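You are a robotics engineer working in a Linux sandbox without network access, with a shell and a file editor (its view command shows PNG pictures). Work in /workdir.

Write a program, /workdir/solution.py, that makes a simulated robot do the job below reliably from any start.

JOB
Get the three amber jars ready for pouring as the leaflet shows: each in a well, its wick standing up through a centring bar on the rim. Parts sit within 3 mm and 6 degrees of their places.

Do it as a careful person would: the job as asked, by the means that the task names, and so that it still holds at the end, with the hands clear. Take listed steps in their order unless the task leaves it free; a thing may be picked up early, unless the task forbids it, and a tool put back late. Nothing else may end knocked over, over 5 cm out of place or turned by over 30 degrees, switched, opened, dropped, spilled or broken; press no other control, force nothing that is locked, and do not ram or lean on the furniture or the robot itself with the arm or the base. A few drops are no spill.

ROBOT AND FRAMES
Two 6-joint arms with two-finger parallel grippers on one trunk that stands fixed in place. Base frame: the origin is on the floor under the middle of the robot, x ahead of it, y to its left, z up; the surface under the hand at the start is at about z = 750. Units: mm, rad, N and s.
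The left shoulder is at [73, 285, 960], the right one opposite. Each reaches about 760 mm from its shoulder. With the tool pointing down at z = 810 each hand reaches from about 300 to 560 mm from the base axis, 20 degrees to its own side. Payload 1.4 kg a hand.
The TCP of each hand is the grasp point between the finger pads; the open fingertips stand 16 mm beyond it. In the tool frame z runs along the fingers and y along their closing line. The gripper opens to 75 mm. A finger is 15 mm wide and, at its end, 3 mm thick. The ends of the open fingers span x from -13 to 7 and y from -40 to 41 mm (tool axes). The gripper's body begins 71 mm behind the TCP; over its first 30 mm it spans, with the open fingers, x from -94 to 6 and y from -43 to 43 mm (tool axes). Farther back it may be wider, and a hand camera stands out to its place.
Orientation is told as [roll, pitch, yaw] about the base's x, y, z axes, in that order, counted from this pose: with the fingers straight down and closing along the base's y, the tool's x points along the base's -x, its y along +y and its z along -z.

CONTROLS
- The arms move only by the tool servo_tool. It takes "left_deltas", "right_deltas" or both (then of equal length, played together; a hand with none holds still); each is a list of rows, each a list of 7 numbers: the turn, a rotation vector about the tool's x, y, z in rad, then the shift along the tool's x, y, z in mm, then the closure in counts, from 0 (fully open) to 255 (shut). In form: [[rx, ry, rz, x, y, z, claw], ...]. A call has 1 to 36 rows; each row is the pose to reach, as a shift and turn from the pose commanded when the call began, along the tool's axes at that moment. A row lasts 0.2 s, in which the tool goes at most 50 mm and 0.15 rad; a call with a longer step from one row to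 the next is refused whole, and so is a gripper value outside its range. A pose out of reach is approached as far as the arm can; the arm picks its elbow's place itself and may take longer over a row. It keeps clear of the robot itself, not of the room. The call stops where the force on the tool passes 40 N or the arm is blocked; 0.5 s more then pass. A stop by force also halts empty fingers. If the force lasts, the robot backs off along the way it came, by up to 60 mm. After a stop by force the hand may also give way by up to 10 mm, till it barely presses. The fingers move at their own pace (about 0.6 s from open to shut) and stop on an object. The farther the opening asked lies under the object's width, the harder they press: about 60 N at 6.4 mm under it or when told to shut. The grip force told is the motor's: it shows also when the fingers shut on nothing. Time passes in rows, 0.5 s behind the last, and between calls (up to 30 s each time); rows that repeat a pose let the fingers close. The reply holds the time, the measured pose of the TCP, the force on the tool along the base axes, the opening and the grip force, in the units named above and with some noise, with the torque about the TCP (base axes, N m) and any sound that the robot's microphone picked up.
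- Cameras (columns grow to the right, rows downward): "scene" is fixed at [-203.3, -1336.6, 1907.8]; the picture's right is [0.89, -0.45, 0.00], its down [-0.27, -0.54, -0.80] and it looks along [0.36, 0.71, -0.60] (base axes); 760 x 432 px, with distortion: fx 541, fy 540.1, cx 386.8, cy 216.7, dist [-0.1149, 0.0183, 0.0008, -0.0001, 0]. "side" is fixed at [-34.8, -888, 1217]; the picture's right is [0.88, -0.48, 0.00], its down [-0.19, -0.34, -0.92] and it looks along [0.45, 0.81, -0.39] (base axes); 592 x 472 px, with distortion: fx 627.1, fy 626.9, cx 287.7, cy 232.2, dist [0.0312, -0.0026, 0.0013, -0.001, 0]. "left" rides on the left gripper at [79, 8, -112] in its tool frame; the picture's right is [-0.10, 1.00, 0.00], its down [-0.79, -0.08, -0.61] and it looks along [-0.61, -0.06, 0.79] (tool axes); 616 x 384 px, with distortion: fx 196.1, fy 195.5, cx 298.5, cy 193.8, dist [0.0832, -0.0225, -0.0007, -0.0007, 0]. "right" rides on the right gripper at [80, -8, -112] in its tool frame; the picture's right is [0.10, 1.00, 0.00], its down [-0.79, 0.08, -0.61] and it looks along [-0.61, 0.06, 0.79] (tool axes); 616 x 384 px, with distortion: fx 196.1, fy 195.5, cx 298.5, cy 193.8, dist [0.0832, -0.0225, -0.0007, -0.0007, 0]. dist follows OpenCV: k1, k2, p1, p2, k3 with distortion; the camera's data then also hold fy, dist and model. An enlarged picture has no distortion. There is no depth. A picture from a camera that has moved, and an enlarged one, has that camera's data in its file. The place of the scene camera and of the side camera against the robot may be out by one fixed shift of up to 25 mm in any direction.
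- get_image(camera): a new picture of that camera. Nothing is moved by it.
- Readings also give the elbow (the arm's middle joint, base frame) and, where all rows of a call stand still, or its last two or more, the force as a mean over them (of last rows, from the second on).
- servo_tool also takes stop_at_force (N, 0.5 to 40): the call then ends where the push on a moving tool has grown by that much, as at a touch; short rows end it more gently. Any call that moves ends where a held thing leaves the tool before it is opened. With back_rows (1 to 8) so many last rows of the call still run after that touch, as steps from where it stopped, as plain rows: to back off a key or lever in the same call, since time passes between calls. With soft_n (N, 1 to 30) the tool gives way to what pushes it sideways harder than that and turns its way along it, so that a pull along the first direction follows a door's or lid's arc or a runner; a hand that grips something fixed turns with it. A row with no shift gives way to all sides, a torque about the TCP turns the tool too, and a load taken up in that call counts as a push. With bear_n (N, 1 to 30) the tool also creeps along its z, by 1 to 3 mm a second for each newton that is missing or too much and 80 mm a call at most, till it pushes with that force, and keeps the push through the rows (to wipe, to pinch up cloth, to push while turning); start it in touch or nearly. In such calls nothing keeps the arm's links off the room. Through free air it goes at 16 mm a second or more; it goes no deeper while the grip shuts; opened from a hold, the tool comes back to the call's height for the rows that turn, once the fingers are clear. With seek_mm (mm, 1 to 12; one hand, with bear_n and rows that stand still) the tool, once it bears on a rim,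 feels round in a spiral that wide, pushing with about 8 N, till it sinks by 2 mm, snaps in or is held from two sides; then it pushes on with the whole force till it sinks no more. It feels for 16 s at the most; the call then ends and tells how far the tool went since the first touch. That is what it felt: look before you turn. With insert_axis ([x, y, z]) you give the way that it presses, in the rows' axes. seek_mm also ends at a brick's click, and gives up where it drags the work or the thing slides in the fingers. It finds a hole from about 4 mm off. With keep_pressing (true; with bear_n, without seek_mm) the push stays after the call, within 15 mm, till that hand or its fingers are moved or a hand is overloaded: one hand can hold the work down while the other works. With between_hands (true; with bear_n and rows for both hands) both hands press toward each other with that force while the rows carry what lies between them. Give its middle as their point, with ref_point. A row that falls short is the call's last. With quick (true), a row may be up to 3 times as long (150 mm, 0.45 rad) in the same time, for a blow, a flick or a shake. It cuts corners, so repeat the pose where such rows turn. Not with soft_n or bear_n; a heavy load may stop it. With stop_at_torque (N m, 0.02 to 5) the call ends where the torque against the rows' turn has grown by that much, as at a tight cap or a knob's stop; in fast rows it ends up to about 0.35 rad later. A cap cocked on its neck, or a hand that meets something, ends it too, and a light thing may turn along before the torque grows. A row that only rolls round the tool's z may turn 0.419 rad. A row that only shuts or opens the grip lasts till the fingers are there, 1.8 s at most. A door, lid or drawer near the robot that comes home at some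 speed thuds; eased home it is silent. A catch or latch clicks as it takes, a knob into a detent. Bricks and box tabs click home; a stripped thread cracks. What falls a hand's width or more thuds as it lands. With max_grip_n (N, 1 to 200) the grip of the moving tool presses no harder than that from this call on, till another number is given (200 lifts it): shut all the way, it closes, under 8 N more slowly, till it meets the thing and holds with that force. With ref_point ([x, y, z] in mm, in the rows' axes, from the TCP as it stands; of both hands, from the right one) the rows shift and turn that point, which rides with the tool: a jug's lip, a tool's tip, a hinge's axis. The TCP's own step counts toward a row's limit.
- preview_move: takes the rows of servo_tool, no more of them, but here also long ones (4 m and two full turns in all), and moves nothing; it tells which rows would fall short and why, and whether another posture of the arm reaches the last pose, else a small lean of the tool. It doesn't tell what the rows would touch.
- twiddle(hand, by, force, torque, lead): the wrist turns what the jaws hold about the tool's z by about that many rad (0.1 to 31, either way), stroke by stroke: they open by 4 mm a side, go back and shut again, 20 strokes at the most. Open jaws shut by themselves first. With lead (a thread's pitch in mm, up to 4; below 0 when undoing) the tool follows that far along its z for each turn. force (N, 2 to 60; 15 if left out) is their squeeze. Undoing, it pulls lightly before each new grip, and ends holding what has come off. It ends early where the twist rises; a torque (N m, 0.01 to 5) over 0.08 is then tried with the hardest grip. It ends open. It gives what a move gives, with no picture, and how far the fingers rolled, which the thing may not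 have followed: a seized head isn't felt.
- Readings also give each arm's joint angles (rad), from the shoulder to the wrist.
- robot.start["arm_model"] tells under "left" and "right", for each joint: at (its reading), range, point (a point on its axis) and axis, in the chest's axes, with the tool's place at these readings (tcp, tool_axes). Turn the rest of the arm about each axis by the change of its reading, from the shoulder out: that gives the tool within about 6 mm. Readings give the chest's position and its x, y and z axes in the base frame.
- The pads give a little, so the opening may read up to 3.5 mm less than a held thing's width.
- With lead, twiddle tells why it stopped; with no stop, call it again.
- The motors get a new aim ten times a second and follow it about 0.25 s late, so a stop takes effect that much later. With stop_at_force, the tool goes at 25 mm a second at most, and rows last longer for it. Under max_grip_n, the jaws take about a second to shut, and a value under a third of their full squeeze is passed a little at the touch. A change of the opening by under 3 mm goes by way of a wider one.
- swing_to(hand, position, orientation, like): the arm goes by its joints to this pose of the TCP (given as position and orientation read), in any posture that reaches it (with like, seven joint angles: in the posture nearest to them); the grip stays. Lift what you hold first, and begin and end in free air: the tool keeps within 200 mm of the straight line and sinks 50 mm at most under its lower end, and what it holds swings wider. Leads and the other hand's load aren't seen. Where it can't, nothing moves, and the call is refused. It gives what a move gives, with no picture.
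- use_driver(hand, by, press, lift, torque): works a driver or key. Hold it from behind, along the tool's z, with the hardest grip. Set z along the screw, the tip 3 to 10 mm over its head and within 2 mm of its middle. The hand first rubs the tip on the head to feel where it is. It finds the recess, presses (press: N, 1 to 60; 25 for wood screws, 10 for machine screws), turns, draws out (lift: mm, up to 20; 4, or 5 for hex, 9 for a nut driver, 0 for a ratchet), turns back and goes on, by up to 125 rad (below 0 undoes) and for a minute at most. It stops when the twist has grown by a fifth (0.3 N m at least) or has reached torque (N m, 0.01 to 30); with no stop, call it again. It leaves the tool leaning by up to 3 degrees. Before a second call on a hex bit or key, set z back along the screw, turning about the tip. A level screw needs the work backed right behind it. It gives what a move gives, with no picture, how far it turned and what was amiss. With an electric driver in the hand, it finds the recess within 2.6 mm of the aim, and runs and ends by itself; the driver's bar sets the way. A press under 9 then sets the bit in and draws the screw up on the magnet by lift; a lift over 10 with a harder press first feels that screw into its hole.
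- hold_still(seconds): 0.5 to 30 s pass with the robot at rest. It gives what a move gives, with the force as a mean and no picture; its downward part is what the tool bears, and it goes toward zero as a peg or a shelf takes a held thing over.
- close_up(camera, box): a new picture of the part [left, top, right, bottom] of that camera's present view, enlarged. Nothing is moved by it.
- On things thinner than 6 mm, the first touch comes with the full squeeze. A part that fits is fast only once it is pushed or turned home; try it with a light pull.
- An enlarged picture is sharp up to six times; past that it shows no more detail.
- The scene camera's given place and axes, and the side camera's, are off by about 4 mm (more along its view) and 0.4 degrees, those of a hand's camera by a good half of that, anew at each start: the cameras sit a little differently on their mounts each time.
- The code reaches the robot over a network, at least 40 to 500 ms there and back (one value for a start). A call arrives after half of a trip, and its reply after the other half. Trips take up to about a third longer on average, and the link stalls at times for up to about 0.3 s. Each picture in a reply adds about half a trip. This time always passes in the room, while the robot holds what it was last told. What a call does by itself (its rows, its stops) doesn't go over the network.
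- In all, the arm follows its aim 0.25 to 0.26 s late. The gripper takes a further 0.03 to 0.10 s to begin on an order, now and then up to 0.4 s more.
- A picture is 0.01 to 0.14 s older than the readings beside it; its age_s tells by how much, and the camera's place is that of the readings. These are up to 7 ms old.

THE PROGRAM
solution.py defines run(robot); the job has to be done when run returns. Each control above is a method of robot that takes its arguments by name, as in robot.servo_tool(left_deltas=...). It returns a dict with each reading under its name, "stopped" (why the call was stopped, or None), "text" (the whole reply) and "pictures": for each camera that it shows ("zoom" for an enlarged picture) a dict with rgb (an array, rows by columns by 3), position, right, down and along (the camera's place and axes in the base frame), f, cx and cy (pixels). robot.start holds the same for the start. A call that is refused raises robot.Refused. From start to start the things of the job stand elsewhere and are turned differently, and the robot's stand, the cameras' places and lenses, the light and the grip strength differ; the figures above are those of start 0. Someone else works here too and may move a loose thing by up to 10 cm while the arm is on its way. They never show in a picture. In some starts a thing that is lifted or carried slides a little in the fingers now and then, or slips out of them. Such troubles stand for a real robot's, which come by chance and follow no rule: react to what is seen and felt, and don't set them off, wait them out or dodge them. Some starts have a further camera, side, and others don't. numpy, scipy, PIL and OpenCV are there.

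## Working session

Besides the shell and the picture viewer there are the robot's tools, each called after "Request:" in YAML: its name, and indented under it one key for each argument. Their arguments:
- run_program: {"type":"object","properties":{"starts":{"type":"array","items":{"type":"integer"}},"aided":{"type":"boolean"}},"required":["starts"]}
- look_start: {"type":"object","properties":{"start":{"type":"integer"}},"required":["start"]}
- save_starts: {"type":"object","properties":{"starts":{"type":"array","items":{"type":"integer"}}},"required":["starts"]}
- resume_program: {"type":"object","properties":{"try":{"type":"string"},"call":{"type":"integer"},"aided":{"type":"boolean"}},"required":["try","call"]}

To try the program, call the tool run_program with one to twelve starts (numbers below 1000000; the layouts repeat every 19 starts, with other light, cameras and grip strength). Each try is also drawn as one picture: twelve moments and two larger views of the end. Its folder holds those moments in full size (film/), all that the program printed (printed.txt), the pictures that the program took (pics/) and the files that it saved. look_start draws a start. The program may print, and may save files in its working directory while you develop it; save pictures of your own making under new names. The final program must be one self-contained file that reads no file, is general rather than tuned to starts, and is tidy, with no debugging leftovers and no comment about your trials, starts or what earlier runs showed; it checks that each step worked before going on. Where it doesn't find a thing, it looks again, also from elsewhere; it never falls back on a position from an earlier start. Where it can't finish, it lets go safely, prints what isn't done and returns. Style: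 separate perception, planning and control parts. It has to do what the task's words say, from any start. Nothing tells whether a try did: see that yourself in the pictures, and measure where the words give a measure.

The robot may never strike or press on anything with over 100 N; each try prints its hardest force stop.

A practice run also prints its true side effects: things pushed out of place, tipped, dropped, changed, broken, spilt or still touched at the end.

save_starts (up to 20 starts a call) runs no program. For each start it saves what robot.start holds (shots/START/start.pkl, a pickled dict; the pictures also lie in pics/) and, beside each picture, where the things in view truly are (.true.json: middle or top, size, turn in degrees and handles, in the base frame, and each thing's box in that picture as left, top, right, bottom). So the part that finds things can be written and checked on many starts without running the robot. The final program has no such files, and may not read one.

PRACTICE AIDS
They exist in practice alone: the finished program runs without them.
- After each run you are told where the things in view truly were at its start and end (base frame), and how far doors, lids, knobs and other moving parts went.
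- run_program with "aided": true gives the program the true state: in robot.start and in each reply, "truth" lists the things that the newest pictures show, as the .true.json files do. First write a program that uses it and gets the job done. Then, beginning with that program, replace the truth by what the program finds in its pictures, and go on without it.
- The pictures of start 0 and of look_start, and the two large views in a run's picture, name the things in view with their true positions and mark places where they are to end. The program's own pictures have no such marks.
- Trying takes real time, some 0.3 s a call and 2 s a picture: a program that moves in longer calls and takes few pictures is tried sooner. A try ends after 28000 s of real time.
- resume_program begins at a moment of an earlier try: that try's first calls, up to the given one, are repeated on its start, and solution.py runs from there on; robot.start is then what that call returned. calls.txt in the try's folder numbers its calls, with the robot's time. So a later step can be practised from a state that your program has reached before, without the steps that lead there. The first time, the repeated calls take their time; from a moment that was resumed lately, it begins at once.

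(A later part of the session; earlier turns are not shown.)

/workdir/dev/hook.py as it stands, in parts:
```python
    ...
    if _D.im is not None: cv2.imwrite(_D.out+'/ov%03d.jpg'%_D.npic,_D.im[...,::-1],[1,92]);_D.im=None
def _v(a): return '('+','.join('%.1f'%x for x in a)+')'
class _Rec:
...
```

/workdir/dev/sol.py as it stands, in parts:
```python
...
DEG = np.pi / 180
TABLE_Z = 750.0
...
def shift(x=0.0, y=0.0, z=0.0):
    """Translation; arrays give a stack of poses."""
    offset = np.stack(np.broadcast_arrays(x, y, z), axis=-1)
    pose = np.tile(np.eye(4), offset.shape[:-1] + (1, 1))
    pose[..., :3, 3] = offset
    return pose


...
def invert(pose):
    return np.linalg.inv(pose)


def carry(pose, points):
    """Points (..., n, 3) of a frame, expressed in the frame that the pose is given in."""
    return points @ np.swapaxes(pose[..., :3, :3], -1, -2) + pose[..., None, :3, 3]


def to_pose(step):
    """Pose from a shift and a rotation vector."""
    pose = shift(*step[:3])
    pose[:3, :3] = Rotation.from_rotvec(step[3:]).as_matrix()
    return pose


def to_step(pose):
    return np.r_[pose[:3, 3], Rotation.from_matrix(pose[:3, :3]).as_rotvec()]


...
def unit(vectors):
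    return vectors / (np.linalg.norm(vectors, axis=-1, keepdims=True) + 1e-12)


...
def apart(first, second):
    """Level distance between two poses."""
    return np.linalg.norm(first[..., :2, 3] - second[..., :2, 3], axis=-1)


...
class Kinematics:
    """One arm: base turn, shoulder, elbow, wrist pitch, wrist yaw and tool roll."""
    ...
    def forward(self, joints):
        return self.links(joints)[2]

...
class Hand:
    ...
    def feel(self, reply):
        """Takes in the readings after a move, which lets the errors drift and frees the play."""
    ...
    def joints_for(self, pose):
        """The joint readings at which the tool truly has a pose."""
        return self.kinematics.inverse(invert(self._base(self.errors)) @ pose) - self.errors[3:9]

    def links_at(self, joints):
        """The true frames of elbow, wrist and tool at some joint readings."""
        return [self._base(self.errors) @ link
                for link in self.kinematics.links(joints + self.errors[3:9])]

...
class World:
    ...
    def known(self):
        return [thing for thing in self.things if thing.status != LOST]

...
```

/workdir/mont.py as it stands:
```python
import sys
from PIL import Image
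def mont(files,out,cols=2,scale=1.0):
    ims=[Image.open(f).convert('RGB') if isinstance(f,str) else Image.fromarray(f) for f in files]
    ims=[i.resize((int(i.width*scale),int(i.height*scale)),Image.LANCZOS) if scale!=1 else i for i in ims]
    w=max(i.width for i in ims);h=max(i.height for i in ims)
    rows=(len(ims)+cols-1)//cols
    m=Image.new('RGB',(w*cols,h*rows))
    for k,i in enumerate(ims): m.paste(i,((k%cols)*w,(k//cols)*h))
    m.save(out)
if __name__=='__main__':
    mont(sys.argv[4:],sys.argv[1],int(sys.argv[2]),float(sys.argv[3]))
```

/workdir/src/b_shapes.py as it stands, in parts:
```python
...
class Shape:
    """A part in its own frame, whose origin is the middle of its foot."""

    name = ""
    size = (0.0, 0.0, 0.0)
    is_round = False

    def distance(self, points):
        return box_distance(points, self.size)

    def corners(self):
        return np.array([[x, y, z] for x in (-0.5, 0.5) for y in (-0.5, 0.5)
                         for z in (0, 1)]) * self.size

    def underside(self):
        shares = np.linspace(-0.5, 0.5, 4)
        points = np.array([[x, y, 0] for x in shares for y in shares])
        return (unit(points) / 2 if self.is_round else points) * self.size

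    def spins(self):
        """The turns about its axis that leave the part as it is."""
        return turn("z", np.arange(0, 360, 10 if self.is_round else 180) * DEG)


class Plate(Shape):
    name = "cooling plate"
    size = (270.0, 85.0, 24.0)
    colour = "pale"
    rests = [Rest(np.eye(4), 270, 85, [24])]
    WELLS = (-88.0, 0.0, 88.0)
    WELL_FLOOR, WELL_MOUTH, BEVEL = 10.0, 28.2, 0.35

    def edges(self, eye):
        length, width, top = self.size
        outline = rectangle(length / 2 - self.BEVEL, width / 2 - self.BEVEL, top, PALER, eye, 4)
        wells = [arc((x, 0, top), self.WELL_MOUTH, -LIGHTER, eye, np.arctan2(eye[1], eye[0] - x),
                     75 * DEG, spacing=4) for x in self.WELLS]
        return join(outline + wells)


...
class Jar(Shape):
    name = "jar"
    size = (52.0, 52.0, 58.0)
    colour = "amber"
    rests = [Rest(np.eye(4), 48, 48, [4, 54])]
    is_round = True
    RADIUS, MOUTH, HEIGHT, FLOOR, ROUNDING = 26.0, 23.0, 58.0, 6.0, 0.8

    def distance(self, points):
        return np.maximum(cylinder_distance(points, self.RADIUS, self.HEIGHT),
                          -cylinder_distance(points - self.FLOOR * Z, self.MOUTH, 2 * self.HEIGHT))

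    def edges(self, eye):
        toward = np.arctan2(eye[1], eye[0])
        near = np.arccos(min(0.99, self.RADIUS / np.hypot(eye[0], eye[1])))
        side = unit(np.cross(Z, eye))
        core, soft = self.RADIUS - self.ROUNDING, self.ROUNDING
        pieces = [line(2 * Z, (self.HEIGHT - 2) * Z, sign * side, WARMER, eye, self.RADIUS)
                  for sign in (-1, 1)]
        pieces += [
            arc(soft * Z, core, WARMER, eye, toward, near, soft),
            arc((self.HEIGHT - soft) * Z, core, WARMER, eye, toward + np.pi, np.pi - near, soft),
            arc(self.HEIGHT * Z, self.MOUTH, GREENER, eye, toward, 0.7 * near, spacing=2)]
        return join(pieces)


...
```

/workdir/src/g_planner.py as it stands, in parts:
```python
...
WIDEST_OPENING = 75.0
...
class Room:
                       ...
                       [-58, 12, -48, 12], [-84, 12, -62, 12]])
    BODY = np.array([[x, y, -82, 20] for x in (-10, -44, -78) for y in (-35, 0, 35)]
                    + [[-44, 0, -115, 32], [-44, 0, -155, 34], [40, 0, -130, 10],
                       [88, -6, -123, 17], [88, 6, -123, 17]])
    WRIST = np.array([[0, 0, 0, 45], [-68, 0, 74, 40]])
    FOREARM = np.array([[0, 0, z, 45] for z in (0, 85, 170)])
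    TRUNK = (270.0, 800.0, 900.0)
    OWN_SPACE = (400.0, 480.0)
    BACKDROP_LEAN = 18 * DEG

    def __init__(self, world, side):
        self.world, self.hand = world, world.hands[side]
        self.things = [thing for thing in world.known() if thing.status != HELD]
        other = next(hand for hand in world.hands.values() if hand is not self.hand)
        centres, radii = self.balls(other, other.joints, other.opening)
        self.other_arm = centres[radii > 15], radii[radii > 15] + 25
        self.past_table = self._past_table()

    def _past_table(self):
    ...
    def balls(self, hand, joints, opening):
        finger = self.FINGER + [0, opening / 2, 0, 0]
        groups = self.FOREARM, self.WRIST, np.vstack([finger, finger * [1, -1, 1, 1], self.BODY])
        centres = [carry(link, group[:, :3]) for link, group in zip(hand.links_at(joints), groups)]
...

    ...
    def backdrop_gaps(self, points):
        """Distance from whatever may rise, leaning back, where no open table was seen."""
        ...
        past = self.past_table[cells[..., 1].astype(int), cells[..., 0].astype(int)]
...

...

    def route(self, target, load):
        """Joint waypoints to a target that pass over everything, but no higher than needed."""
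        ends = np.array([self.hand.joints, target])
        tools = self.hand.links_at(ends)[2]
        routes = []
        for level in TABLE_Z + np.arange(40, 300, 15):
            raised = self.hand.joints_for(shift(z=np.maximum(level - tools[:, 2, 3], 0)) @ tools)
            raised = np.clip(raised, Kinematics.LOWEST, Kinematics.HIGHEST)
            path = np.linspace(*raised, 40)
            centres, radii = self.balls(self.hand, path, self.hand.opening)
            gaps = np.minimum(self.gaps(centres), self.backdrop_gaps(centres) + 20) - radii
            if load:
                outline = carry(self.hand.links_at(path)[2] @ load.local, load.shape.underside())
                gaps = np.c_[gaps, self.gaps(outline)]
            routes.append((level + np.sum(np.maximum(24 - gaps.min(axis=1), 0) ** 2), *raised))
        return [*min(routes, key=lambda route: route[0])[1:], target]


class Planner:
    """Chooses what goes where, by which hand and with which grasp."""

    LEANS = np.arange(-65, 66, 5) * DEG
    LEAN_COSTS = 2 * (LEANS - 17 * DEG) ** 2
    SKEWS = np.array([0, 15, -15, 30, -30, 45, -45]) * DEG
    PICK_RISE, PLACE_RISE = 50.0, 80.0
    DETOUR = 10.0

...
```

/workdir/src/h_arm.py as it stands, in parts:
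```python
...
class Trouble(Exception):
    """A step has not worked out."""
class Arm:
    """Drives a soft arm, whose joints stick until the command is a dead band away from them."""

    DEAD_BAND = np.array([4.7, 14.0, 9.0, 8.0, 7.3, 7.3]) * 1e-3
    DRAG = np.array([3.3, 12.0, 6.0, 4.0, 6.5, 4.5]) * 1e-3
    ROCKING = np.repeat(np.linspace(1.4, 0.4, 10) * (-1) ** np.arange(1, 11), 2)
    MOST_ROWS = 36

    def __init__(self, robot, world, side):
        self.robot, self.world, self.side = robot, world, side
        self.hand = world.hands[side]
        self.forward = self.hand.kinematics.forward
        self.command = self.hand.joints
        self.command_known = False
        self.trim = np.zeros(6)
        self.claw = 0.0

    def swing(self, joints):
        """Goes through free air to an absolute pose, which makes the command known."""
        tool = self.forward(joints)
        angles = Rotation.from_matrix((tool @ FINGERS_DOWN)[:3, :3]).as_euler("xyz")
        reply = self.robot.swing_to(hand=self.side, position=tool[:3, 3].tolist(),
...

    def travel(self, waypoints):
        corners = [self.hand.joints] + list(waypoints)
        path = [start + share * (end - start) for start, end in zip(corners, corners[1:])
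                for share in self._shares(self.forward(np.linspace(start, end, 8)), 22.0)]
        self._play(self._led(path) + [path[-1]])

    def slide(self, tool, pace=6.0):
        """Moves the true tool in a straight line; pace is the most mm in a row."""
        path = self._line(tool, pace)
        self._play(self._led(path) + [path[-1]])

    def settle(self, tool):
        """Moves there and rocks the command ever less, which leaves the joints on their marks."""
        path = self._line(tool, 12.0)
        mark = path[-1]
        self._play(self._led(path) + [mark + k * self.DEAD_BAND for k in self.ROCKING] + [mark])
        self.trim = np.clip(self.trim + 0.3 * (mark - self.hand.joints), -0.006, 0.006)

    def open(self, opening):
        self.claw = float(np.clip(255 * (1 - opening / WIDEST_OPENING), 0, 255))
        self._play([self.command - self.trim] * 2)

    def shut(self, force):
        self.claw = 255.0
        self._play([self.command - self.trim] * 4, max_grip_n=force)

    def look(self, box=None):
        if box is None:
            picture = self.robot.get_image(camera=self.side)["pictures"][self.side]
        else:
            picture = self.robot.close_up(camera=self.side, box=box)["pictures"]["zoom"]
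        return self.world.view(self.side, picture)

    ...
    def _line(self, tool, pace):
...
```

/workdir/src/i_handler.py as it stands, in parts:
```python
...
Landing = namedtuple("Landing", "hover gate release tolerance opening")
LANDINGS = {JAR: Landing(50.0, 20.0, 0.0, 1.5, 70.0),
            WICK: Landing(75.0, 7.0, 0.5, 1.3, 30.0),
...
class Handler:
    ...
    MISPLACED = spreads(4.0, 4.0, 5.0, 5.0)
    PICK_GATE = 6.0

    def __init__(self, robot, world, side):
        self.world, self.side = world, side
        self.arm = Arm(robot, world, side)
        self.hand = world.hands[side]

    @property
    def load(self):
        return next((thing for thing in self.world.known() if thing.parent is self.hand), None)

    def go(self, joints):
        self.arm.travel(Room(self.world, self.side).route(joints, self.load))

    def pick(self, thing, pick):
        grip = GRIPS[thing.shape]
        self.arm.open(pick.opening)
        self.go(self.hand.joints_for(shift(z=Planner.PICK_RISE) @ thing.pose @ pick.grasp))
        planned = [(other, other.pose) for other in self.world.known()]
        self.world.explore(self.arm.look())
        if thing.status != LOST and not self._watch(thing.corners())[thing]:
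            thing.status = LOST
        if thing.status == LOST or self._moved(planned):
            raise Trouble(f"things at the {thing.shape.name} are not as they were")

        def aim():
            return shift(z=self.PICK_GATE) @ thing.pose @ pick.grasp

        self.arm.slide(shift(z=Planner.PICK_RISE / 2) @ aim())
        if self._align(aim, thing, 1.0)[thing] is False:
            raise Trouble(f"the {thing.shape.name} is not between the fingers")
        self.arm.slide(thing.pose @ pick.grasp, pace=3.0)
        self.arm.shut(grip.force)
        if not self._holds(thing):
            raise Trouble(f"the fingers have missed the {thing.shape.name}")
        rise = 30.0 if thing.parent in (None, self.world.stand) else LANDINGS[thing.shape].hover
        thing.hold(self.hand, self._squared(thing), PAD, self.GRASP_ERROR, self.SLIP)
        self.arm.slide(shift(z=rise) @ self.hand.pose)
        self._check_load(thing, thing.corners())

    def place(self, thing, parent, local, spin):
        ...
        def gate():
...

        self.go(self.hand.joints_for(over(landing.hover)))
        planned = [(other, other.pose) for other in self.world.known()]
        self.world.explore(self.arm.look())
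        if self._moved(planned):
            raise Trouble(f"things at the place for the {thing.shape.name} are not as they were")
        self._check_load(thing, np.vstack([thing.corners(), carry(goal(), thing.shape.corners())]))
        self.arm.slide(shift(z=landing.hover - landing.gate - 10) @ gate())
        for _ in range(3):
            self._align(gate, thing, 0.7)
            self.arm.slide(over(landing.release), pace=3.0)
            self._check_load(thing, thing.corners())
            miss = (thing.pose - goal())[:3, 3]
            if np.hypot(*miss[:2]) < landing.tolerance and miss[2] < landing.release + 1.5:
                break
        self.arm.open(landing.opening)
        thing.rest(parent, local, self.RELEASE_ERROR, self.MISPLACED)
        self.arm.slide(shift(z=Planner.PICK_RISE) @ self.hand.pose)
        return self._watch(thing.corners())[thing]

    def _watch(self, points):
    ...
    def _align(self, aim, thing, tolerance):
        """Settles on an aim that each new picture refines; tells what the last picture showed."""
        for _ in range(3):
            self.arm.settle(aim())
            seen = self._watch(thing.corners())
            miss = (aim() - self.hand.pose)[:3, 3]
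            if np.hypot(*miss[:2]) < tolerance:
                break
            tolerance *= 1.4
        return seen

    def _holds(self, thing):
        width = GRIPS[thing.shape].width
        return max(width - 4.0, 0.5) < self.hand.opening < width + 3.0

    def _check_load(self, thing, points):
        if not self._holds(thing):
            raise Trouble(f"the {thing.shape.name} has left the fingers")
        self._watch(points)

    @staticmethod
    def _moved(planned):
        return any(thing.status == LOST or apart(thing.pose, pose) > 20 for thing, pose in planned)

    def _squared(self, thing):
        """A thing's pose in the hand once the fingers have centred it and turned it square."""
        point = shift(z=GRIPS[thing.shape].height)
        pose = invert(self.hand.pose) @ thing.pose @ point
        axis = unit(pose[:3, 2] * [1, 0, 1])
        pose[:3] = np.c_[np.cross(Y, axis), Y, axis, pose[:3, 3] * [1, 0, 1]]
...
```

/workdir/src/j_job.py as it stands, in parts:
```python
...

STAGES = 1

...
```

View /workdir/pics/a.png

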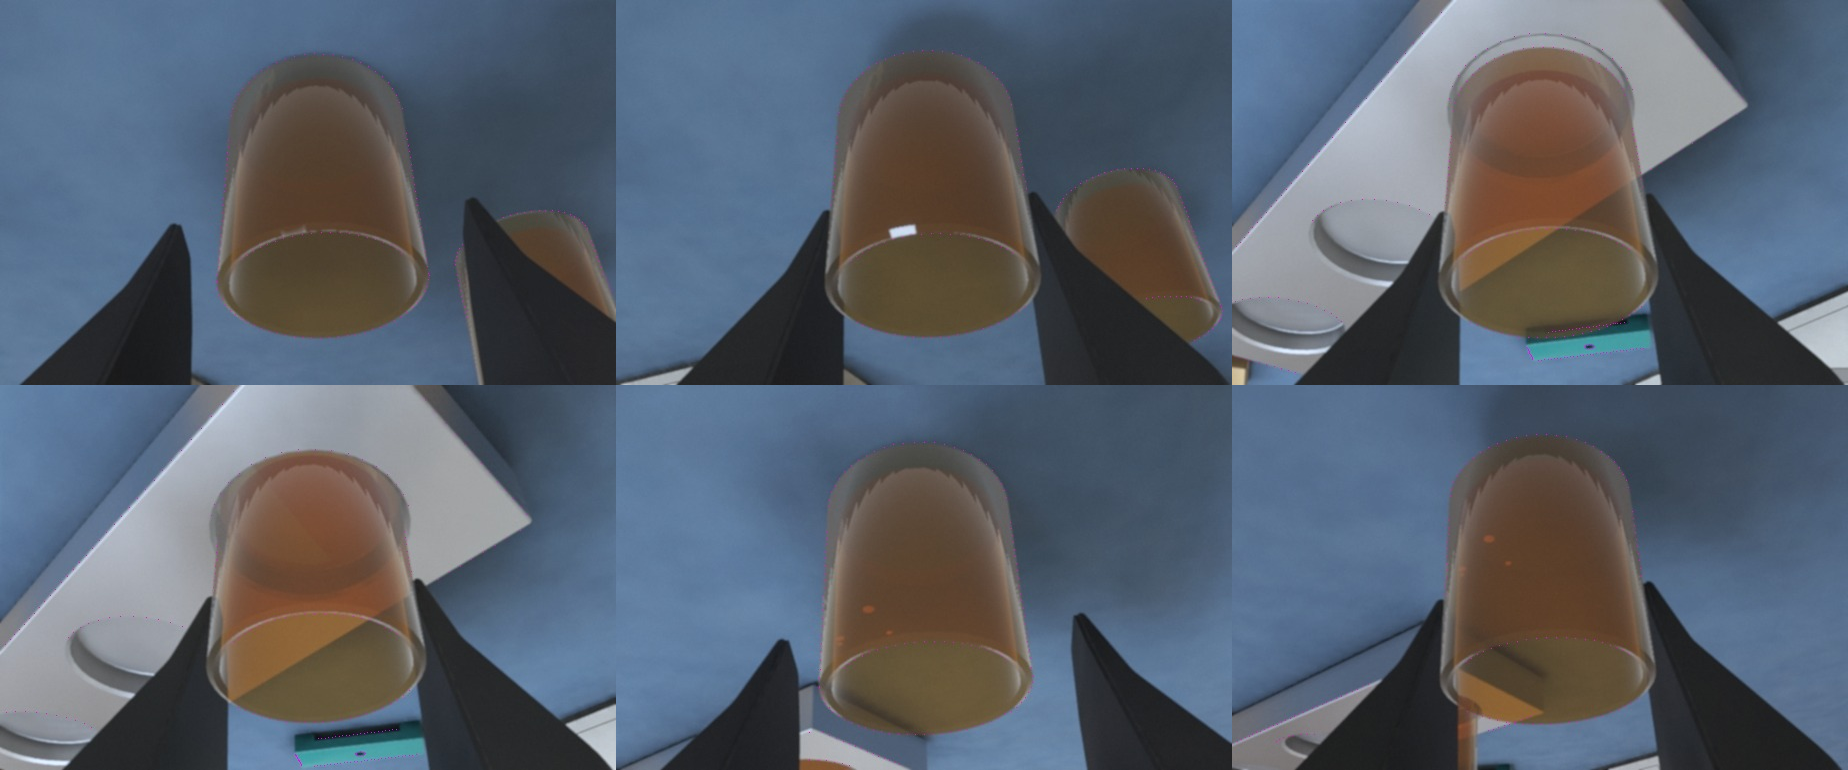

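```bash
cd /workdir
python - <<'E'
import re
def sub(f,a,b):
    s=open(f).read();assert a in s,(f,a);open(f,'w').write(s.replace(a,b))
sub('src/b_shapes.py','WELL_FLOOR, WELL_MOUTH, BEVEL = 10.0','WELL_FLOOR, WELL_MOUTH, BEVEL = 12.0')
sub('src/b_shapes.py','''    is_round = False
''','''    weight = 0.0
    is_round = False
''')
sub('src/b_shapes.py','''    colour = "amber"
''','''    weight = 0.9
    colour = "amber"
''')
f='src/h_arm.py'
sub(f,'''    ROCKING =''','''    STIFFNESS = np.array([80.0, 80.0, 80.0, 10.0, 10.0, 10.0]) * 1e3
    ROCKING =''')
sub(f,'''        self.trim = np.zeros(6)
        self.claw = 0.0
''','''        self.claw = 0.0

    @property
    def load(self):
        return next((thing for thing in self.world.known() if thing.parent is self.hand), None)
''')
s=open(f).read()
a=s.index('    def travel');b=s.index('    def look(self')
s=s[:a]+'''    def travel(self, waypoints):
        """Passes through joint waypoints, more slowly with a load."""
        corners = np.array([self.hand.joints, *waypoints])
        fine = np.vstack([*np.linspace(corners[:-1], corners[1:], 6, False, axis=1), corners[-1:]])
        self._follow(self._paced(fine, 14.0 if self.load else 24.0))

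    def slide(self, tool, pace=6.0):
        """Moves the true tool in a straight line; pace is the most mm in a row."""
        self._follow(self._paced(self._line(tool), pace))

    def settle(self, tool, tolerance):
        """Moves there and rocks the command ever less, which leaves the joints on their marks."""
        trim = np.zeros(6)
        for _ in range(4):
            path = self._paced(self._line(tool), 12.0)
            self._follow(path + trim, self.ROCKING)
            if apart(self.hand.pose, tool) < tolerance:
                break
            trim += 0.4 * (path[-1] - self.hand.joints)

    def open(self, opening):
        self.claw = float(np.clip(255 * (1 - opening / WIDEST_OPENING), 0, 255))
        self._play([self.command] * 2)

    def shut(self, force):
        self.claw = 255.0
        self._play([self.command] * 4, max_grip_n=force)

'''+s[b:]
a=s.index('    @staticmethod\n    def _shares')
s=s[:a]+'''    def _line(self, tool):
        start = self.hand.links_at(self.hand.joints)[2]
        step = to_step(invert(start) @ tool)
        return self.hand.joints_for(start @ [to_pose(part) for part in np.linspace(0, step, 9)])

    def _paced(self, path, pace):
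        """One posture on a path for each row, so that the move starts and ends gently."""
        tools = self.forward(path)
        steps = np.array([to_step(step) for step in invert(tools[:-1]) @ tools[1:]])
        lengths = np.max(np.linalg.norm(steps.reshape(-1, 2, 3), axis=2) * [1, 200], axis=1)
        covered = np.r_[0, np.cumsum(lengths + 1e-6)]
        time = np.linspace(0, 1, 2 + int(1.25 * covered[-1] / pace))[1:]
        marks = covered[-1] * (time + 3 * time ** 2 - 2 * time ** 3) / 2
        return np.transpose([np.interp(marks, covered, angles) for angles in path.T])

    def _sag(self, joints):
        """How far each joint yields to the weight of the load."""
        heights = self.forward(joints + np.vstack([np.zeros(6), 1e-4 * np.eye(6)]))[:, 2, 3]
        weight = self.load.shape.weight if self.load else 0.0
        return weight * (heights[0] - heights[1:]) / 1e-4 / self.STIFFNESS

    def _follow(self, path, rocking=()):
        """Runs the command ahead of a path by the drag of each joint that has to move."""
        commands, sense, turning_point = [], np.zeros(6), self.hand.joints
        for joints in path:
            way = joints - turning_point
            moving = (np.abs(way) > 0.001) | (sense * way > 0)
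            sense = np.where(moving, np.sign(way), sense)
            turning_point = np.where(moving, joints, turning_point)
            commands.append(joints + sense * self.DRAG)
        commands += commands[-1:] * 2 + [path[-1] + k * self.DEAD_BAND for k in (*rocking, 0)]
        self._play([command - self._sag(command) for command in commands])

    def _play(self, commands, **options):
        for first in range(0, len(commands), self.MOST_ROWS):
            batch = commands[first:first + self.MOST_ROWS]
            steps = map(to_step, invert(self.forward(self.command)) @ self.forward(batch))
            rows = [[*step[3:].tolist(), *step[:3].tolist(), self.claw] for step in steps]
            reply = self.robot.servo_tool(**{self.side + "_deltas": rows}, **options)
            self._take_in(reply, batch[-1])

    def _take_in(self, reply, command):
        self.hand.feel(reply)
        self.command = command
        if reply["stopped"] or "short by" in reply["text"]:
            self.command, self.command_known = self.hand.joints, False
            raise Trouble(f"the {self.side} arm stopped: {reply['stopped'] or 'out of reach'}")
'''
open(f,'w').write(s)

f='src/g_planner.py'
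s=open(f).read()
a=s.index('    def route(');b=s.index('class Planner')
s=s[:a]+'''    def route(self, target, load):
        """Joint waypoints to a target that pass over everything, but no higher than needed."""
        tools = self.hand.links_at(np.linspace(self.hand.joints, target, 40))[2]
        heights = tools[:, 2, 3]
        lowest = heights[[0, -1]].min() if load else max(TABLE_Z + self.EMPTY_HEIGHT, heights.min())
        levels = lowest + np.arange(0, 200, 8.0)
        paths = self.hand.joints_for(shift(z=levels[:, None] - heights) @ tools)
        paths = np.clip(paths, Kinematics.LOWEST, Kinematics.HIGHEST)
        centres, radii = self.balls(self.hand, paths, self.hand.opening)
        gaps = np.minimum(self.gaps(centres), self.backdrop_gaps(centres) + 30) - radii
        if load:
            outline = carry(self.hand.links_at(paths)[2] @ load.local, load.shape.hull())
            gaps = np.dstack([gaps, self.gaps(outline)])
        costs = levels[:, None] + 40 * np.maximum(self.BERTH - gaps.min(axis=2), 0)
        needed = levels[costs.argmin(axis=0)]
        ramps = needed - 1.5 * np.maximum(apart(tools[:, None], tools) - 15, 0)
        chosen = np.searchsorted(levels, ramps.max(axis=1) - 1)
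        return [*paths[chosen, np.arange(len(tools))][::3], target]


'''+s[b:]
s=s.replace('''    BACKDROP_LEAN = 18 * DEG
''','''    BACKDROP_LEAN = 18 * DEG
    EMPTY_HEIGHT, BERTH = 125.0, 20.0
''')
open(f,'w').write(s)
sub('src/b_shapes.py','''    def underside(self):
        shares = np.linspace(-0.5, 0.5, 4)
        points = np.array([[x, y, 0] for x in shares for y in shares])
        return (unit(points) / 2 if self.is_round else points) * self.size
''','''    def hull(self):
        shares = np.linspace(-0.5, 0.5, 4)
        foot = np.array([[x, y, 0] for x in shares for y in shares])
        foot = unit(foot) / 2 if self.is_round else foot
        return np.vstack([foot, foot + Z]) * self.size
''')
f='src/i_handler.py'
sub(f,'''    @property
    def load(self):
        return next((thing for thing in self.world.known() if thing.parent is self.hand), None)

''','')
sub(f,'route(joints, self.load)','route(joints, self.arm.load)')
sub(f,'''        self.arm.slide(shift(z=Planner.PICK_RISE / 2) @ aim())
        if self._align(aim, thing, 1.0)[thing] is False:
''','''        self.arm.slide(shift(z=Planner.PICK_RISE / 2) @ aim())
        self.arm.slide(aim())
        if self._align(aim, thing, 1.8)[thing] is False:
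''')
sub(f,'''        for _ in range(3):
            self.arm.settle(aim())
            seen = self._watch(thing.corners())
            miss = (aim() - self.hand.pose)[:3, 3]
            if np.hypot(*miss[:2]) < tolerance:
                break
            tolerance *= 1.4
        return seen
''','''        seen = self._watch(thing.corners())
        for leeway in (1.0, 1.3, 1.6):
            if apart(aim(), self.hand.pose) < leeway * tolerance:
                break
            self.arm.settle(aim(), tolerance)
            seen = self._watch(thing.corners())
        return seen
''')
sub(f,'''            self._align(gate, thing, 0.7)
''','''            self.arm.settle(gate(), 0.7 * landing.tolerance)
            self._align(gate, thing, 0.7 * landing.tolerance)
''')
sub(f,"JAR: Landing(50.0, 20.0, 0.0, 1.5, 70.0)","JAR: Landing(35.0, 18.0, 0.0, 1.8, 70.0)")
sub('src/j_job.py','STAGES = 1','STAGES = 3')
E
sed -i "s/def _v(a)/def _v(a)/" dev/hook.py; python build.py hook
```

```text
(no output)
```

Request:
run_program:
  starts: [2,10]
  aided: true

```text
start 2: the program ran to its end; ended at 652 s after 279 calls; force stops 0; side effects: none; picture: runs/011_start2/film.png
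truly, at the start (base frame, mm): amber votive jar middle [504.0, 225.0, 779.0], turned -95.0 degrees; waxed votive wick middle [359.0, -318.0, 797.0], turned -78.0 degrees; teal centring bar middle [279.0, -31.0, 756.0], turned -5.0 degrees; amber votive jar middle [535.0, -20.0, 779.0], turned 52.0 degrees; waxed votive wick middle [417.0, -305.0, 797.0], turned -78.0 degrees; teal centring bar middle [431.0, -458.0, 756.0], turned -46.0 degrees; amber votive jar middle [350.0, 166.0, 779.0], turned -6.0 degrees; waxed votive wick middle [476.0, -293.0, 797.0], turned -78.0 degrees; teal centring bar middle [283.0, -345.0, 756.0], turned -96.0 degrees; cooling plate middle [415.0, -100.0, 762.0], turned -90.0 degrees; wick stand middle [417.0, -305.0, 755.0], turned -78.0 degrees; leaflet middle [711.0, -124.0, 883.0], turned -90.0 degrees
truly, at the end (base frame, mm): amber votive jar middle [414.0, -100.0, 791.0], turned -137.0 degrees; waxed votive wick middle [416.0, -11.0, 810.0], turned -57.0 degrees; teal centring bar middle [414.0, -187.0, 820.0], turned -1.0 degrees; amber votive jar middle [414.0, -187.0, 791.0], turned 26.0 degrees; waxed votive wick middle [415.0, -101.0, 810.0], turned -41.0 degrees; teal centring bar middle [414.0, -11.0, 820.0], turned 0.0 degrees; amber votive jar middle [415.0, -11.0, 791.0], turned -30.0 degrees; waxed votive wick middle [413.0, -188.0, 810.0], turned -53.0 degrees; teal centring bar middle [414.0, -100.0, 820.0], turned 2.0 degrees; wick stand middle [413.0, -303.0, 755.0], turned -79.0 degrees; cooling plate middle [415.0, -100.0, 762.0], turned -90.0 degrees; green plastic wax scraper middle [150.0, -730.0, 753.0], turned -85.0 degrees; blue dried flower middle [288.0, -754.0, 756.0], turned -161.0 degrees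; blue dried flower middle [260.0, -755.0, 756.0], turned -150.0 degrees; blue dried flower middle [232.0, -755.0, 756.0], turned -132.0 degrees; yellow dried flower middle [402.0, -744.0, 756.0], turned -103.0 degrees

start 10: the program ran to its end; ended at 728 s after 285 calls; force stops 0; side effects: none; picture: runs/011_start10/film.png
truly, at the start (base frame, mm): amber votive jar middle [394.0, 129.0, 779.0], turned 35.0 degrees; waxed votive wick middle [396.0, -351.0, 797.0], turned -60.0 degrees; teal centring bar middle [306.0, -54.0, 756.0], turned -121.0 degrees; amber votive jar middle [556.0, 197.0, 779.0], turned -10.0 degrees; waxed votive wick middle [448.0, -321.0, 797.0], turned -60.0 degrees; teal centring bar middle [287.0, -448.0, 756.0], turned -33.0 degrees; amber votive jar middle [458.0, 280.0, 779.0], turned -103.0 degrees; waxed votive wick middle [500.0, -291.0, 797.0], turned -60.0 degrees; teal centring bar middle [323.0, -185.0, 756.0], turned -135.0 degrees; cooling plate middle [415.0, -100.0, 762.0], turned -90.0 degrees; wick stand middle [448.0, -321.0, 755.0], turned -60.0 degrees; leaflet middle [650.0, -117.0, 883.0], turned -90.0 degrees
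truly, at the end (base frame, mm): amber votive jar middle [414.0, -99.0, 791.0], turned 6.0 degrees; waxed votive wick middle [414.0, -188.0, 810.0], turned -39.0 degrees; teal centring bar middle [414.0, -12.0, 820.0], turned -178.0 degrees; amber votive jar middle [414.0, -188.0, 791.0], turned -60.0 degrees; waxed votive wick middle [414.0, -100.0, 810.0], turned -33.0 degrees; teal centring bar middle [414.0, -101.0, 820.0], turned 0.0 degrees; amber votive jar middle [414.0, -12.0, 791.0], turned -145.0 degrees; waxed votive wick middle [414.0, -12.0, 810.0], turned -23.0 degrees; teal centring bar middle [414.0, -188.0, 820.0], turned 179.0 degrees; wick stand middle [446.0, -320.0, 755.0], turned -61.0 degrees; cooling plate middle [415.0, -100.0, 762.0], turned -90.0 degrees; green plastic wax scraper middle [150.0, -730.0, 753.0], turned -85.0 degrees; blue dried flower middle [288.0, -754.0, 756.0], turned -161.0 degrees; blue dried flower middle [260.0, -755.0, 756.0], turned -150.0 degrees; blue dried flower middle [232.0, -755.0, 756.0], turned -132.0 degrees; yellow dried flower middle [402.0, -744.0, 756.0], turned -103.0 degrees
```

```bash
cd /workdir; grep -hE "PICK|PLACE|held|TROUBLE|REPLY|END|Error" runs/011_start*/log.txt | cut -c1-190
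```

```text
 20    46 PICK jar0 left (456.3,279.3,750.0) tilt 0 cost 0.8 lean 20 q [0.1 0.5 2.  0.3 1.6 0. ] open 75
 31    68   held (0.5,-0.0,-1.0) est(455.9,280.1,806.0) true[456.0, 281.0, 806.0] tilt 0 z[777.0, 835.0] yaw -103.0
 31    68 PLACE jar0 on plate (88.0,0.0,12.0)
 45   106   PLACED jar0 True (0.5,-0.1,0.0,0.1,-0.0,0.3) est(413.9,-12.5,790.7) true[415.0, -11.0, 791.0] tilt 0 z[762.0, 820.0] yaw -145.0
 45   106 PICK jar1 left (392.9,128.3,750.0) tilt 0 cost 0.8 lean 25 q [0.5 0.4 2.2 0.1 1.6 0.1] open 75
 56   126   held (0.9,-0.5,-0.9) est(391.5,128.8,807.2) true[392.0, 130.0, 807.0] tilt 0 z[778.0, 836.0] yaw 35.0
 56   126 PLACE jar1 on plate (0.0,0.0,12.0)
 80   195   PLACED jar1 True (0.2,0.3,-0.0,0.1,-0.0,0.2) est(414.0,-99.9,790.8) true[414.0, -99.0, 791.0] tilt 0 z[762.0, 820.0] yaw 7.0
 80   195 PICK jar2 left (555.3,197.2,750.0) tilt 0 cost 1.1 lean 40 q [ 0.2  0.7  1.8 -0.1  1.6 -0. ] open 75
 93   223   held (1.2,-0.2,0.1) est(553.0,197.3,806.8) true[554.0, 197.0, 806.0] tilt 0 z[777.0, 835.0] yaw -10.0
 93   223 PLACE jar2 on plate (-88.0,0.0,12.0)
118   300   PLACED jar2 True (0.1,-1.1,0.2,-0.0,0.2,-0.1) est(415.1,-187.8,791.0) true[416.0, -188.0, 791.0] tilt 0 z[762.0, 820.0] yaw -60.0
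120   312 PICK wick0 right (396.1,-349.5,756.0) tilt 0 cost 0.7 lean 15 q [-0.1  0.3  2.1  0.4  1.6  0. ] open 30
131   331   held (0.9,-0.7,-0.7) est(396.6,-349.3,826.0) true[395.0, -350.0, 826.0] tilt 0 z[785.0, 868.0] yaw -61.0
131   331 PLACE wick0 on jar2 (0.0,0.0,6.0)
153   389   PLACED wick0 True (0.1,-0.7,0.0,0.0,-0.0,0.0) est(416.7,-186.3,809.9) true[416.0, -188.0, 810.0] tilt 0 z[769.0, 852.0] yaw -39.0
153   389 PICK wick1 right (448.8,-319.1,756.1) tilt 0 cost 0.7 lean 20 q [-0.   0.4  2.   0.4  1.6 -0. ] open 30
166   415   held (0.7,-0.3,0.0) est(447.0,-319.4,825.5) true[445.0, -321.0, 825.0] tilt 0 z[783.0, 866.0] yaw -62.0
166   415 PLACE wick1 on jar1 (0.0,0.0,6.0)
177   441   PLACED wick1 True (-0.3,-0.4,0.0,0.0,-0.0,0.0) est(414.5,-99.2,809.8) true[414.0, -100.0, 810.0] tilt 0 z[769.0, 852.0] yaw -33.0
177   441 PICK wick2 right (500.1,-289.6,755.9) tilt 0 cost 0.7 lean 20 q [0.  0.6 1.7 0.5 1.6 0.1] open 30
188   461   held (-0.3,0.3,-2.0) est(499.8,-288.7,823.4) true[497.0, -291.0, 824.0] tilt 0 z[782.0, 865.0] yaw -62.0
188   461 PLACE wick2 on jar0 (0.0,0.0,6.0)
205   516   PLACED wick2 True (0.6,-0.5,0.1,0.1,-0.0,-0.0) est(414.5,-10.3,809.8) true[415.0, -11.0, 810.0] tilt 0 z[769.0, 852.0] yaw -23.0
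205   516 PICK bar0 right (287.1,-446.9,750.1) tilt 0 cost 0.9 lean 10 q [-0.6  0.3  2.4  0.2  1.6 -0. ] open 44
216   539   held (0.5,0.0,0.0) est(289.0,-447.4,784.7) true[286.0, -447.0, 785.0] tilt 0 z[779.0, 791.0] yaw -33.0
216   539 PLACE bar0 on jar1 (0.0,0.0,53.0)
228   572   PLACED bar0 True (-0.8,0.9,-3.2,-0.9,0.4,-0.0) est(414.9,-99.4,818.1) true[414.0, -101.0, 820.0] tilt 0 z[814.0, 826.0] yaw 0.0
228   572 PICK bar2 right (305.8,-54.2,750.2) tilt 0 cost 0.9 lean 15 q [ 0.8  0.5  2.1  0.2  1.5 -0.2] open 44
239   592   held (1.8,0.1,0.3) est(306.3,-55.4,784.4) true[306.0, -56.0, 784.0] tilt 0 z[778.0, 791.0] yaw -121.0
239   592 PLACE bar2 on jar0 (0.0,0.0,53.0)
252   631   PLACED bar2 True (-1.5,0.6,-3.7,0.3,0.9,0.2) est(415.5,-10.9,817.7) true[414.0, -12.0, 820.0] tilt 0 z[814.0, 826.0] yaw -178.0
252   631 PICK bar1 right (322.4,-183.4,750.1) tilt 0 cost 1.2 lean 20 q [ 0.4  0.2  2.5  0.   1.5 -0.3] open 44
266   664   held (1.9,0.1,1.2) est(321.0,-184.2,785.8) true[320.0, -186.0, 786.0] tilt 0 z[780.0, 792.0] yaw -135.0
266   664 PLACE bar1 on jar2 (0.0,0.0,53.0)
284   721   PLACED bar1 True (-1.6,-0.2,-3.8,-0.0,0.8,2.3) est(415.4,-186.8,818.0) true[414.0, -188.0, 820.0] tilt 0 z[814.0, 826.0] yaw 179.0
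285   728 END cpu 75 pictures 113
 20    40 PICK jar1 left (507.5,225.6,750.0) tilt 0 cost 0.8 lean 25 q [0.2 0.6 1.9 0.2 1.5 0. ] open 75
 31    60   held (-0.1,0.1,-0.5) est(507.2,226.5,806.7) true[504.0, 226.0, 806.0] tilt 0 z[777.0, 835.0] yaw -95.0
 31    60 PLACE jar1 on plate (0.0,0.0,12.0)
 54   116   PLACED jar1 True (-0.2,-0.4,0.2,-0.1,0.1,-0.0) est(417.1,-98.7,791.0) true[414.0, -100.0, 791.0] tilt 0 z[762.0, 820.0] yaw -137.0
 54   116 PICK jar0 left (352.7,166.7,750.0) tilt 0 cost 0.8 lean 15 q [ 0.4  0.3  2.3  0.2  1.5 -0. ] open 75
 65   135   held (-0.7,0.5,-0.7) est(352.6,165.9,807.9) true[349.0, 166.0, 808.0] tilt 0 z[779.0, 837.0] yaw -6.0
 65   135 PLACE jar0 on plate (-88.0,0.0,12.0)
 77   162   PLACED jar0 True (-0.4,-0.1,0.1,0.0,-0.0,-0.3) est(416.8,-10.6,790.8) true[415.0, -11.0, 791.0] tilt 0 z[762.0, 820.0] yaw -30.0
 77   162 PICK jar2 left (537.7,-18.8,750.0) tilt 0 cost 1.0 lean 35 q [0.6 0.9 1.4 0.2 1.5 0. ] open 75
 88   180   held (1.1,-0.9,-1.9) est(535.2,-17.2,802.9) true[532.0, -18.0, 802.0] tilt 1 z[773.0, 831.0] yaw 52.0
 88   180 PLACE jar2 on plate (88.0,0.0,12.0)
112   245   PLACED jar2 True (-0.1,-0.7,0.1,-0.0,-0.0,-0.4) est(416.1,-186.9,790.9) true[414.0, -187.0, 791.0] tilt 0 z[762.0, 820.0] yaw 26.0
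112   245 PICK wick0 left (360.8,-315.8,756.2) tilt 0 cost 1.8 lean 55 q [ 1.1  1.1  1.  -0.   1.5 -0. ] open 30
125   270   held (-0.1,0.2,-2.6) est(361.3,-315.5,821.7) true[359.0, -316.0, 821.0] tilt 1 z[779.0, 863.0] yaw -77.0
125   270 PLACE wick0 on jar0 (0.0,0.0,6.0)
145   335   PLACED wick0 True (0.3,1.4,0.3,-0.1,-0.0,0.0) est(418.3,-10.9,809.8) true[416.0, -11.0, 810.0] tilt 0 z[769.0, 852.0] yaw -57.0
146   343 PICK wick2 right (477.6,-291.3,756.0) tilt 0 cost 0.7 lean 20 q [ 0.   0.4  1.9  0.4  1.6 -0. ] open 30
159   367   held (-0.4,0.1,-1.3) est(479.2,-290.4,825.2) true[474.0, -292.0, 825.0] tilt 0 z[784.0, 867.0] yaw -78.0
159   367 PLACE wick2 on jar2 (0.0,0.0,6.0)
171   394   PLACED wick2 True (0.4,0.5,0.0,-0.1,0.1,0.0) est(416.7,-186.8,809.7) true[413.0, -188.0, 810.0] tilt 0 z[769.0, 852.0] yaw -53.0
171   394 PICK wick1 right (417.3,-301.8,756.1) tilt 0 cost 0.7 lean 15 q [-0.   0.3  2.1  0.4  1.6 -0. ] open 30
184   416   held (0.5,-0.0,-0.9) est(416.3,-300.6,825.4) true[413.0, -303.0, 826.0] tilt 0 z[784.0, 867.0] yaw -78.0
184   416 PLACE wick1 on jar1 (0.0,0.0,6.0)
196   445   PLACED wick1 True (0.3,0.9,0.0,-0.1,0.1,0.0) est(417.3,-99.0,809.7) true[415.0, -101.0, 810.0] tilt 0 z[769.0, 852.0] yaw -41.0
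196   445 PICK bar0 right (434.0,-455.9,750.1) tilt 0 cost 0.8 lean 15 q [-0.4  0.6  1.9  0.3  1.7  0.4] open 44
210   476   held (2.3,0.0,-0.9) est(433.4,-455.5,783.5) true[430.0, -457.0, 784.0] tilt 0 z[777.0, 790.0] yaw -46.0
210   476 PLACE bar0 on jar0 (0.0,0.0,53.0)
226   518   PLACED bar0 True (1.1,0.3,-3.4,-0.3,-0.6,0.1) est(417.8,-10.2,817.9) true[414.0, -11.0, 820.0] tilt 0 z[814.0, 826.0] yaw 0.0
226   518 PICK bar2 right (281.4,-29.8,750.1) tilt 0 cost 1.4 lean 5 q [0.9 0.5 2.  0.5 1.6 1. ] open 44
237   536   held (-0.8,0.0,-0.4) est(280.6,-30.3,784.2) true[279.0, -31.0, 784.0] tilt 0 z[778.0, 790.0] yaw -5.0
237   536 PLACE bar2 on jar2 (0.0,0.0,53.0)
250   573   PLACED bar2 True (1.1,0.1,-3.5,-0.3,-0.8,0.0) est(416.9,-186.2,817.7) true[414.0, -187.0, 820.0] tilt 0 z[814.0, 826.0] yaw -1.0
250   573 PICK bar1 right (284.3,-344.6,750.1) tilt 0 cost 1.8 lean 5 q [-0.3  0.2  2.6  0.3  1.7  1.3] open 44
264   604   held (-0.3,0.0,0.7) est(285.1,-343.5,786.1) true[283.0, -344.0, 786.0] tilt 0 z[780.0, 792.0] yaw -96.0
264   604 PLACE bar1 on jar1 (0.0,0.0,53.0)
278   644   PLACED bar1 True (1.3,-0.6,-3.4,-0.1,-0.7,0.2) est(417.5,-99.2,817.8) true[414.0, -100.0, 820.0] tilt 0 z[814.0, 826.0] yaw 2.0
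279   652 END cpu 72 pictures 110
```

```bash
cd /workdir && ls -l --time-style=full-iso runs/011_start*/{ov001.jpg,ov050.jpg,ov110.jpg,log.txt,film.png} runs/011_start*/pics/*0_* | awk '{print $7,$9}' | head -40; sed -n '/ 131 .*PLACE/,/PLACED/p;/ 252 .*PICK/,/PLACED bar1/p' runs/011_start10/log.txt | cut -c1-170; python mont.py pics/a.png 3 1 runs/011_start10/ov{105,107,109,111,112,113}.jpg
```

```text
00:00:00.000000000 runs/011_start10/film.png
23:17:25.362918980 runs/011_start10/log.txt
22:55:55.260568787 runs/011_start10/ov001.jpg
23:04:39.800611217 runs/011_start10/ov050.jpg
23:16:34.920243930 runs/011_start10/ov110.jpg
00:00:00.000000000 runs/011_start10/pics/000_left.json
00:00:00.000000000 runs/011_start10/pics/000_left.png
00:00:00.000000000 runs/011_start10/pics/000_right.json
00:00:00.000000000 runs/011_start10/pics/000_right.png
00:00:00.000000000 runs/011_start10/pics/000_scene.json
00:00:00.000000000 runs/011_start10/pics/000_scene.png
00:00:00.000000000 runs/011_start10/pics/000_side.json
00:00:00.000000000 runs/011_start10/pics/000_side.png
00:00:00.000000000 runs/011_start10/pics/030_left.json
00:00:00.000000000 runs/011_start10/pics/030_left.png
00:00:00.000000000 runs/011_start10/pics/060_zoom.json
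00:00:00.000000000 runs/011_start10/pics/060_zoom.png
00:00:00.000000000 runs/011_start10/pics/120_zoom.json
00:00:00.000000000 runs/011_start10/pics/120_zoom.png
00:00:00.000000000 runs/011_start10/pics/150_zoom.json
00:00:00.000000000 runs/011_start10/pics/150_zoom.png
00:00:00.000000000 runs/011_start10/pics/160_zoom.json
00:00:00.000000000 runs/011_start10/pics/160_zoom.png
00:00:00.000000000 runs/011_start10/pics/180_zoom.json
00:00:00.000000000 runs/011_start10/pics/180_zoom.png
00:00:00.000000000 runs/011_start10/pics/210_zoom.json
00:00:00.000000000 runs/011_start10/pics/210_zoom.png
00:00:00.000000000 runs/011_start10/pics/220_zoom.json
00:00:00.000000000 runs/011_start10/pics/220_zoom.png
00:00:00.000000000 runs/011_start10/pics/230_zoom.json
00:00:00.000000000 runs/011_start10/pics/230_zoom.png
00:00:00.000000000 runs/011_start10/pics/250_zoom.json
00:00:00.000000000 runs/011_start10/pics/250_zoom.png
00:00:00.000000000 runs/011_start10/pics/300_right.json
00:00:00.000000000 runs/011_start10/pics/300_right.png
00:00:00.000000000 runs/011_start2/film.png
23:15:35.443760430 runs/011_start2/log.txt
22:55:55.100033453 runs/011_start2/ov001.jpg
23:02:28.384130731 runs/011_start2/ov050.jpg
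23:15:28.116635469 runs/011_start2/ov110.jpg
```

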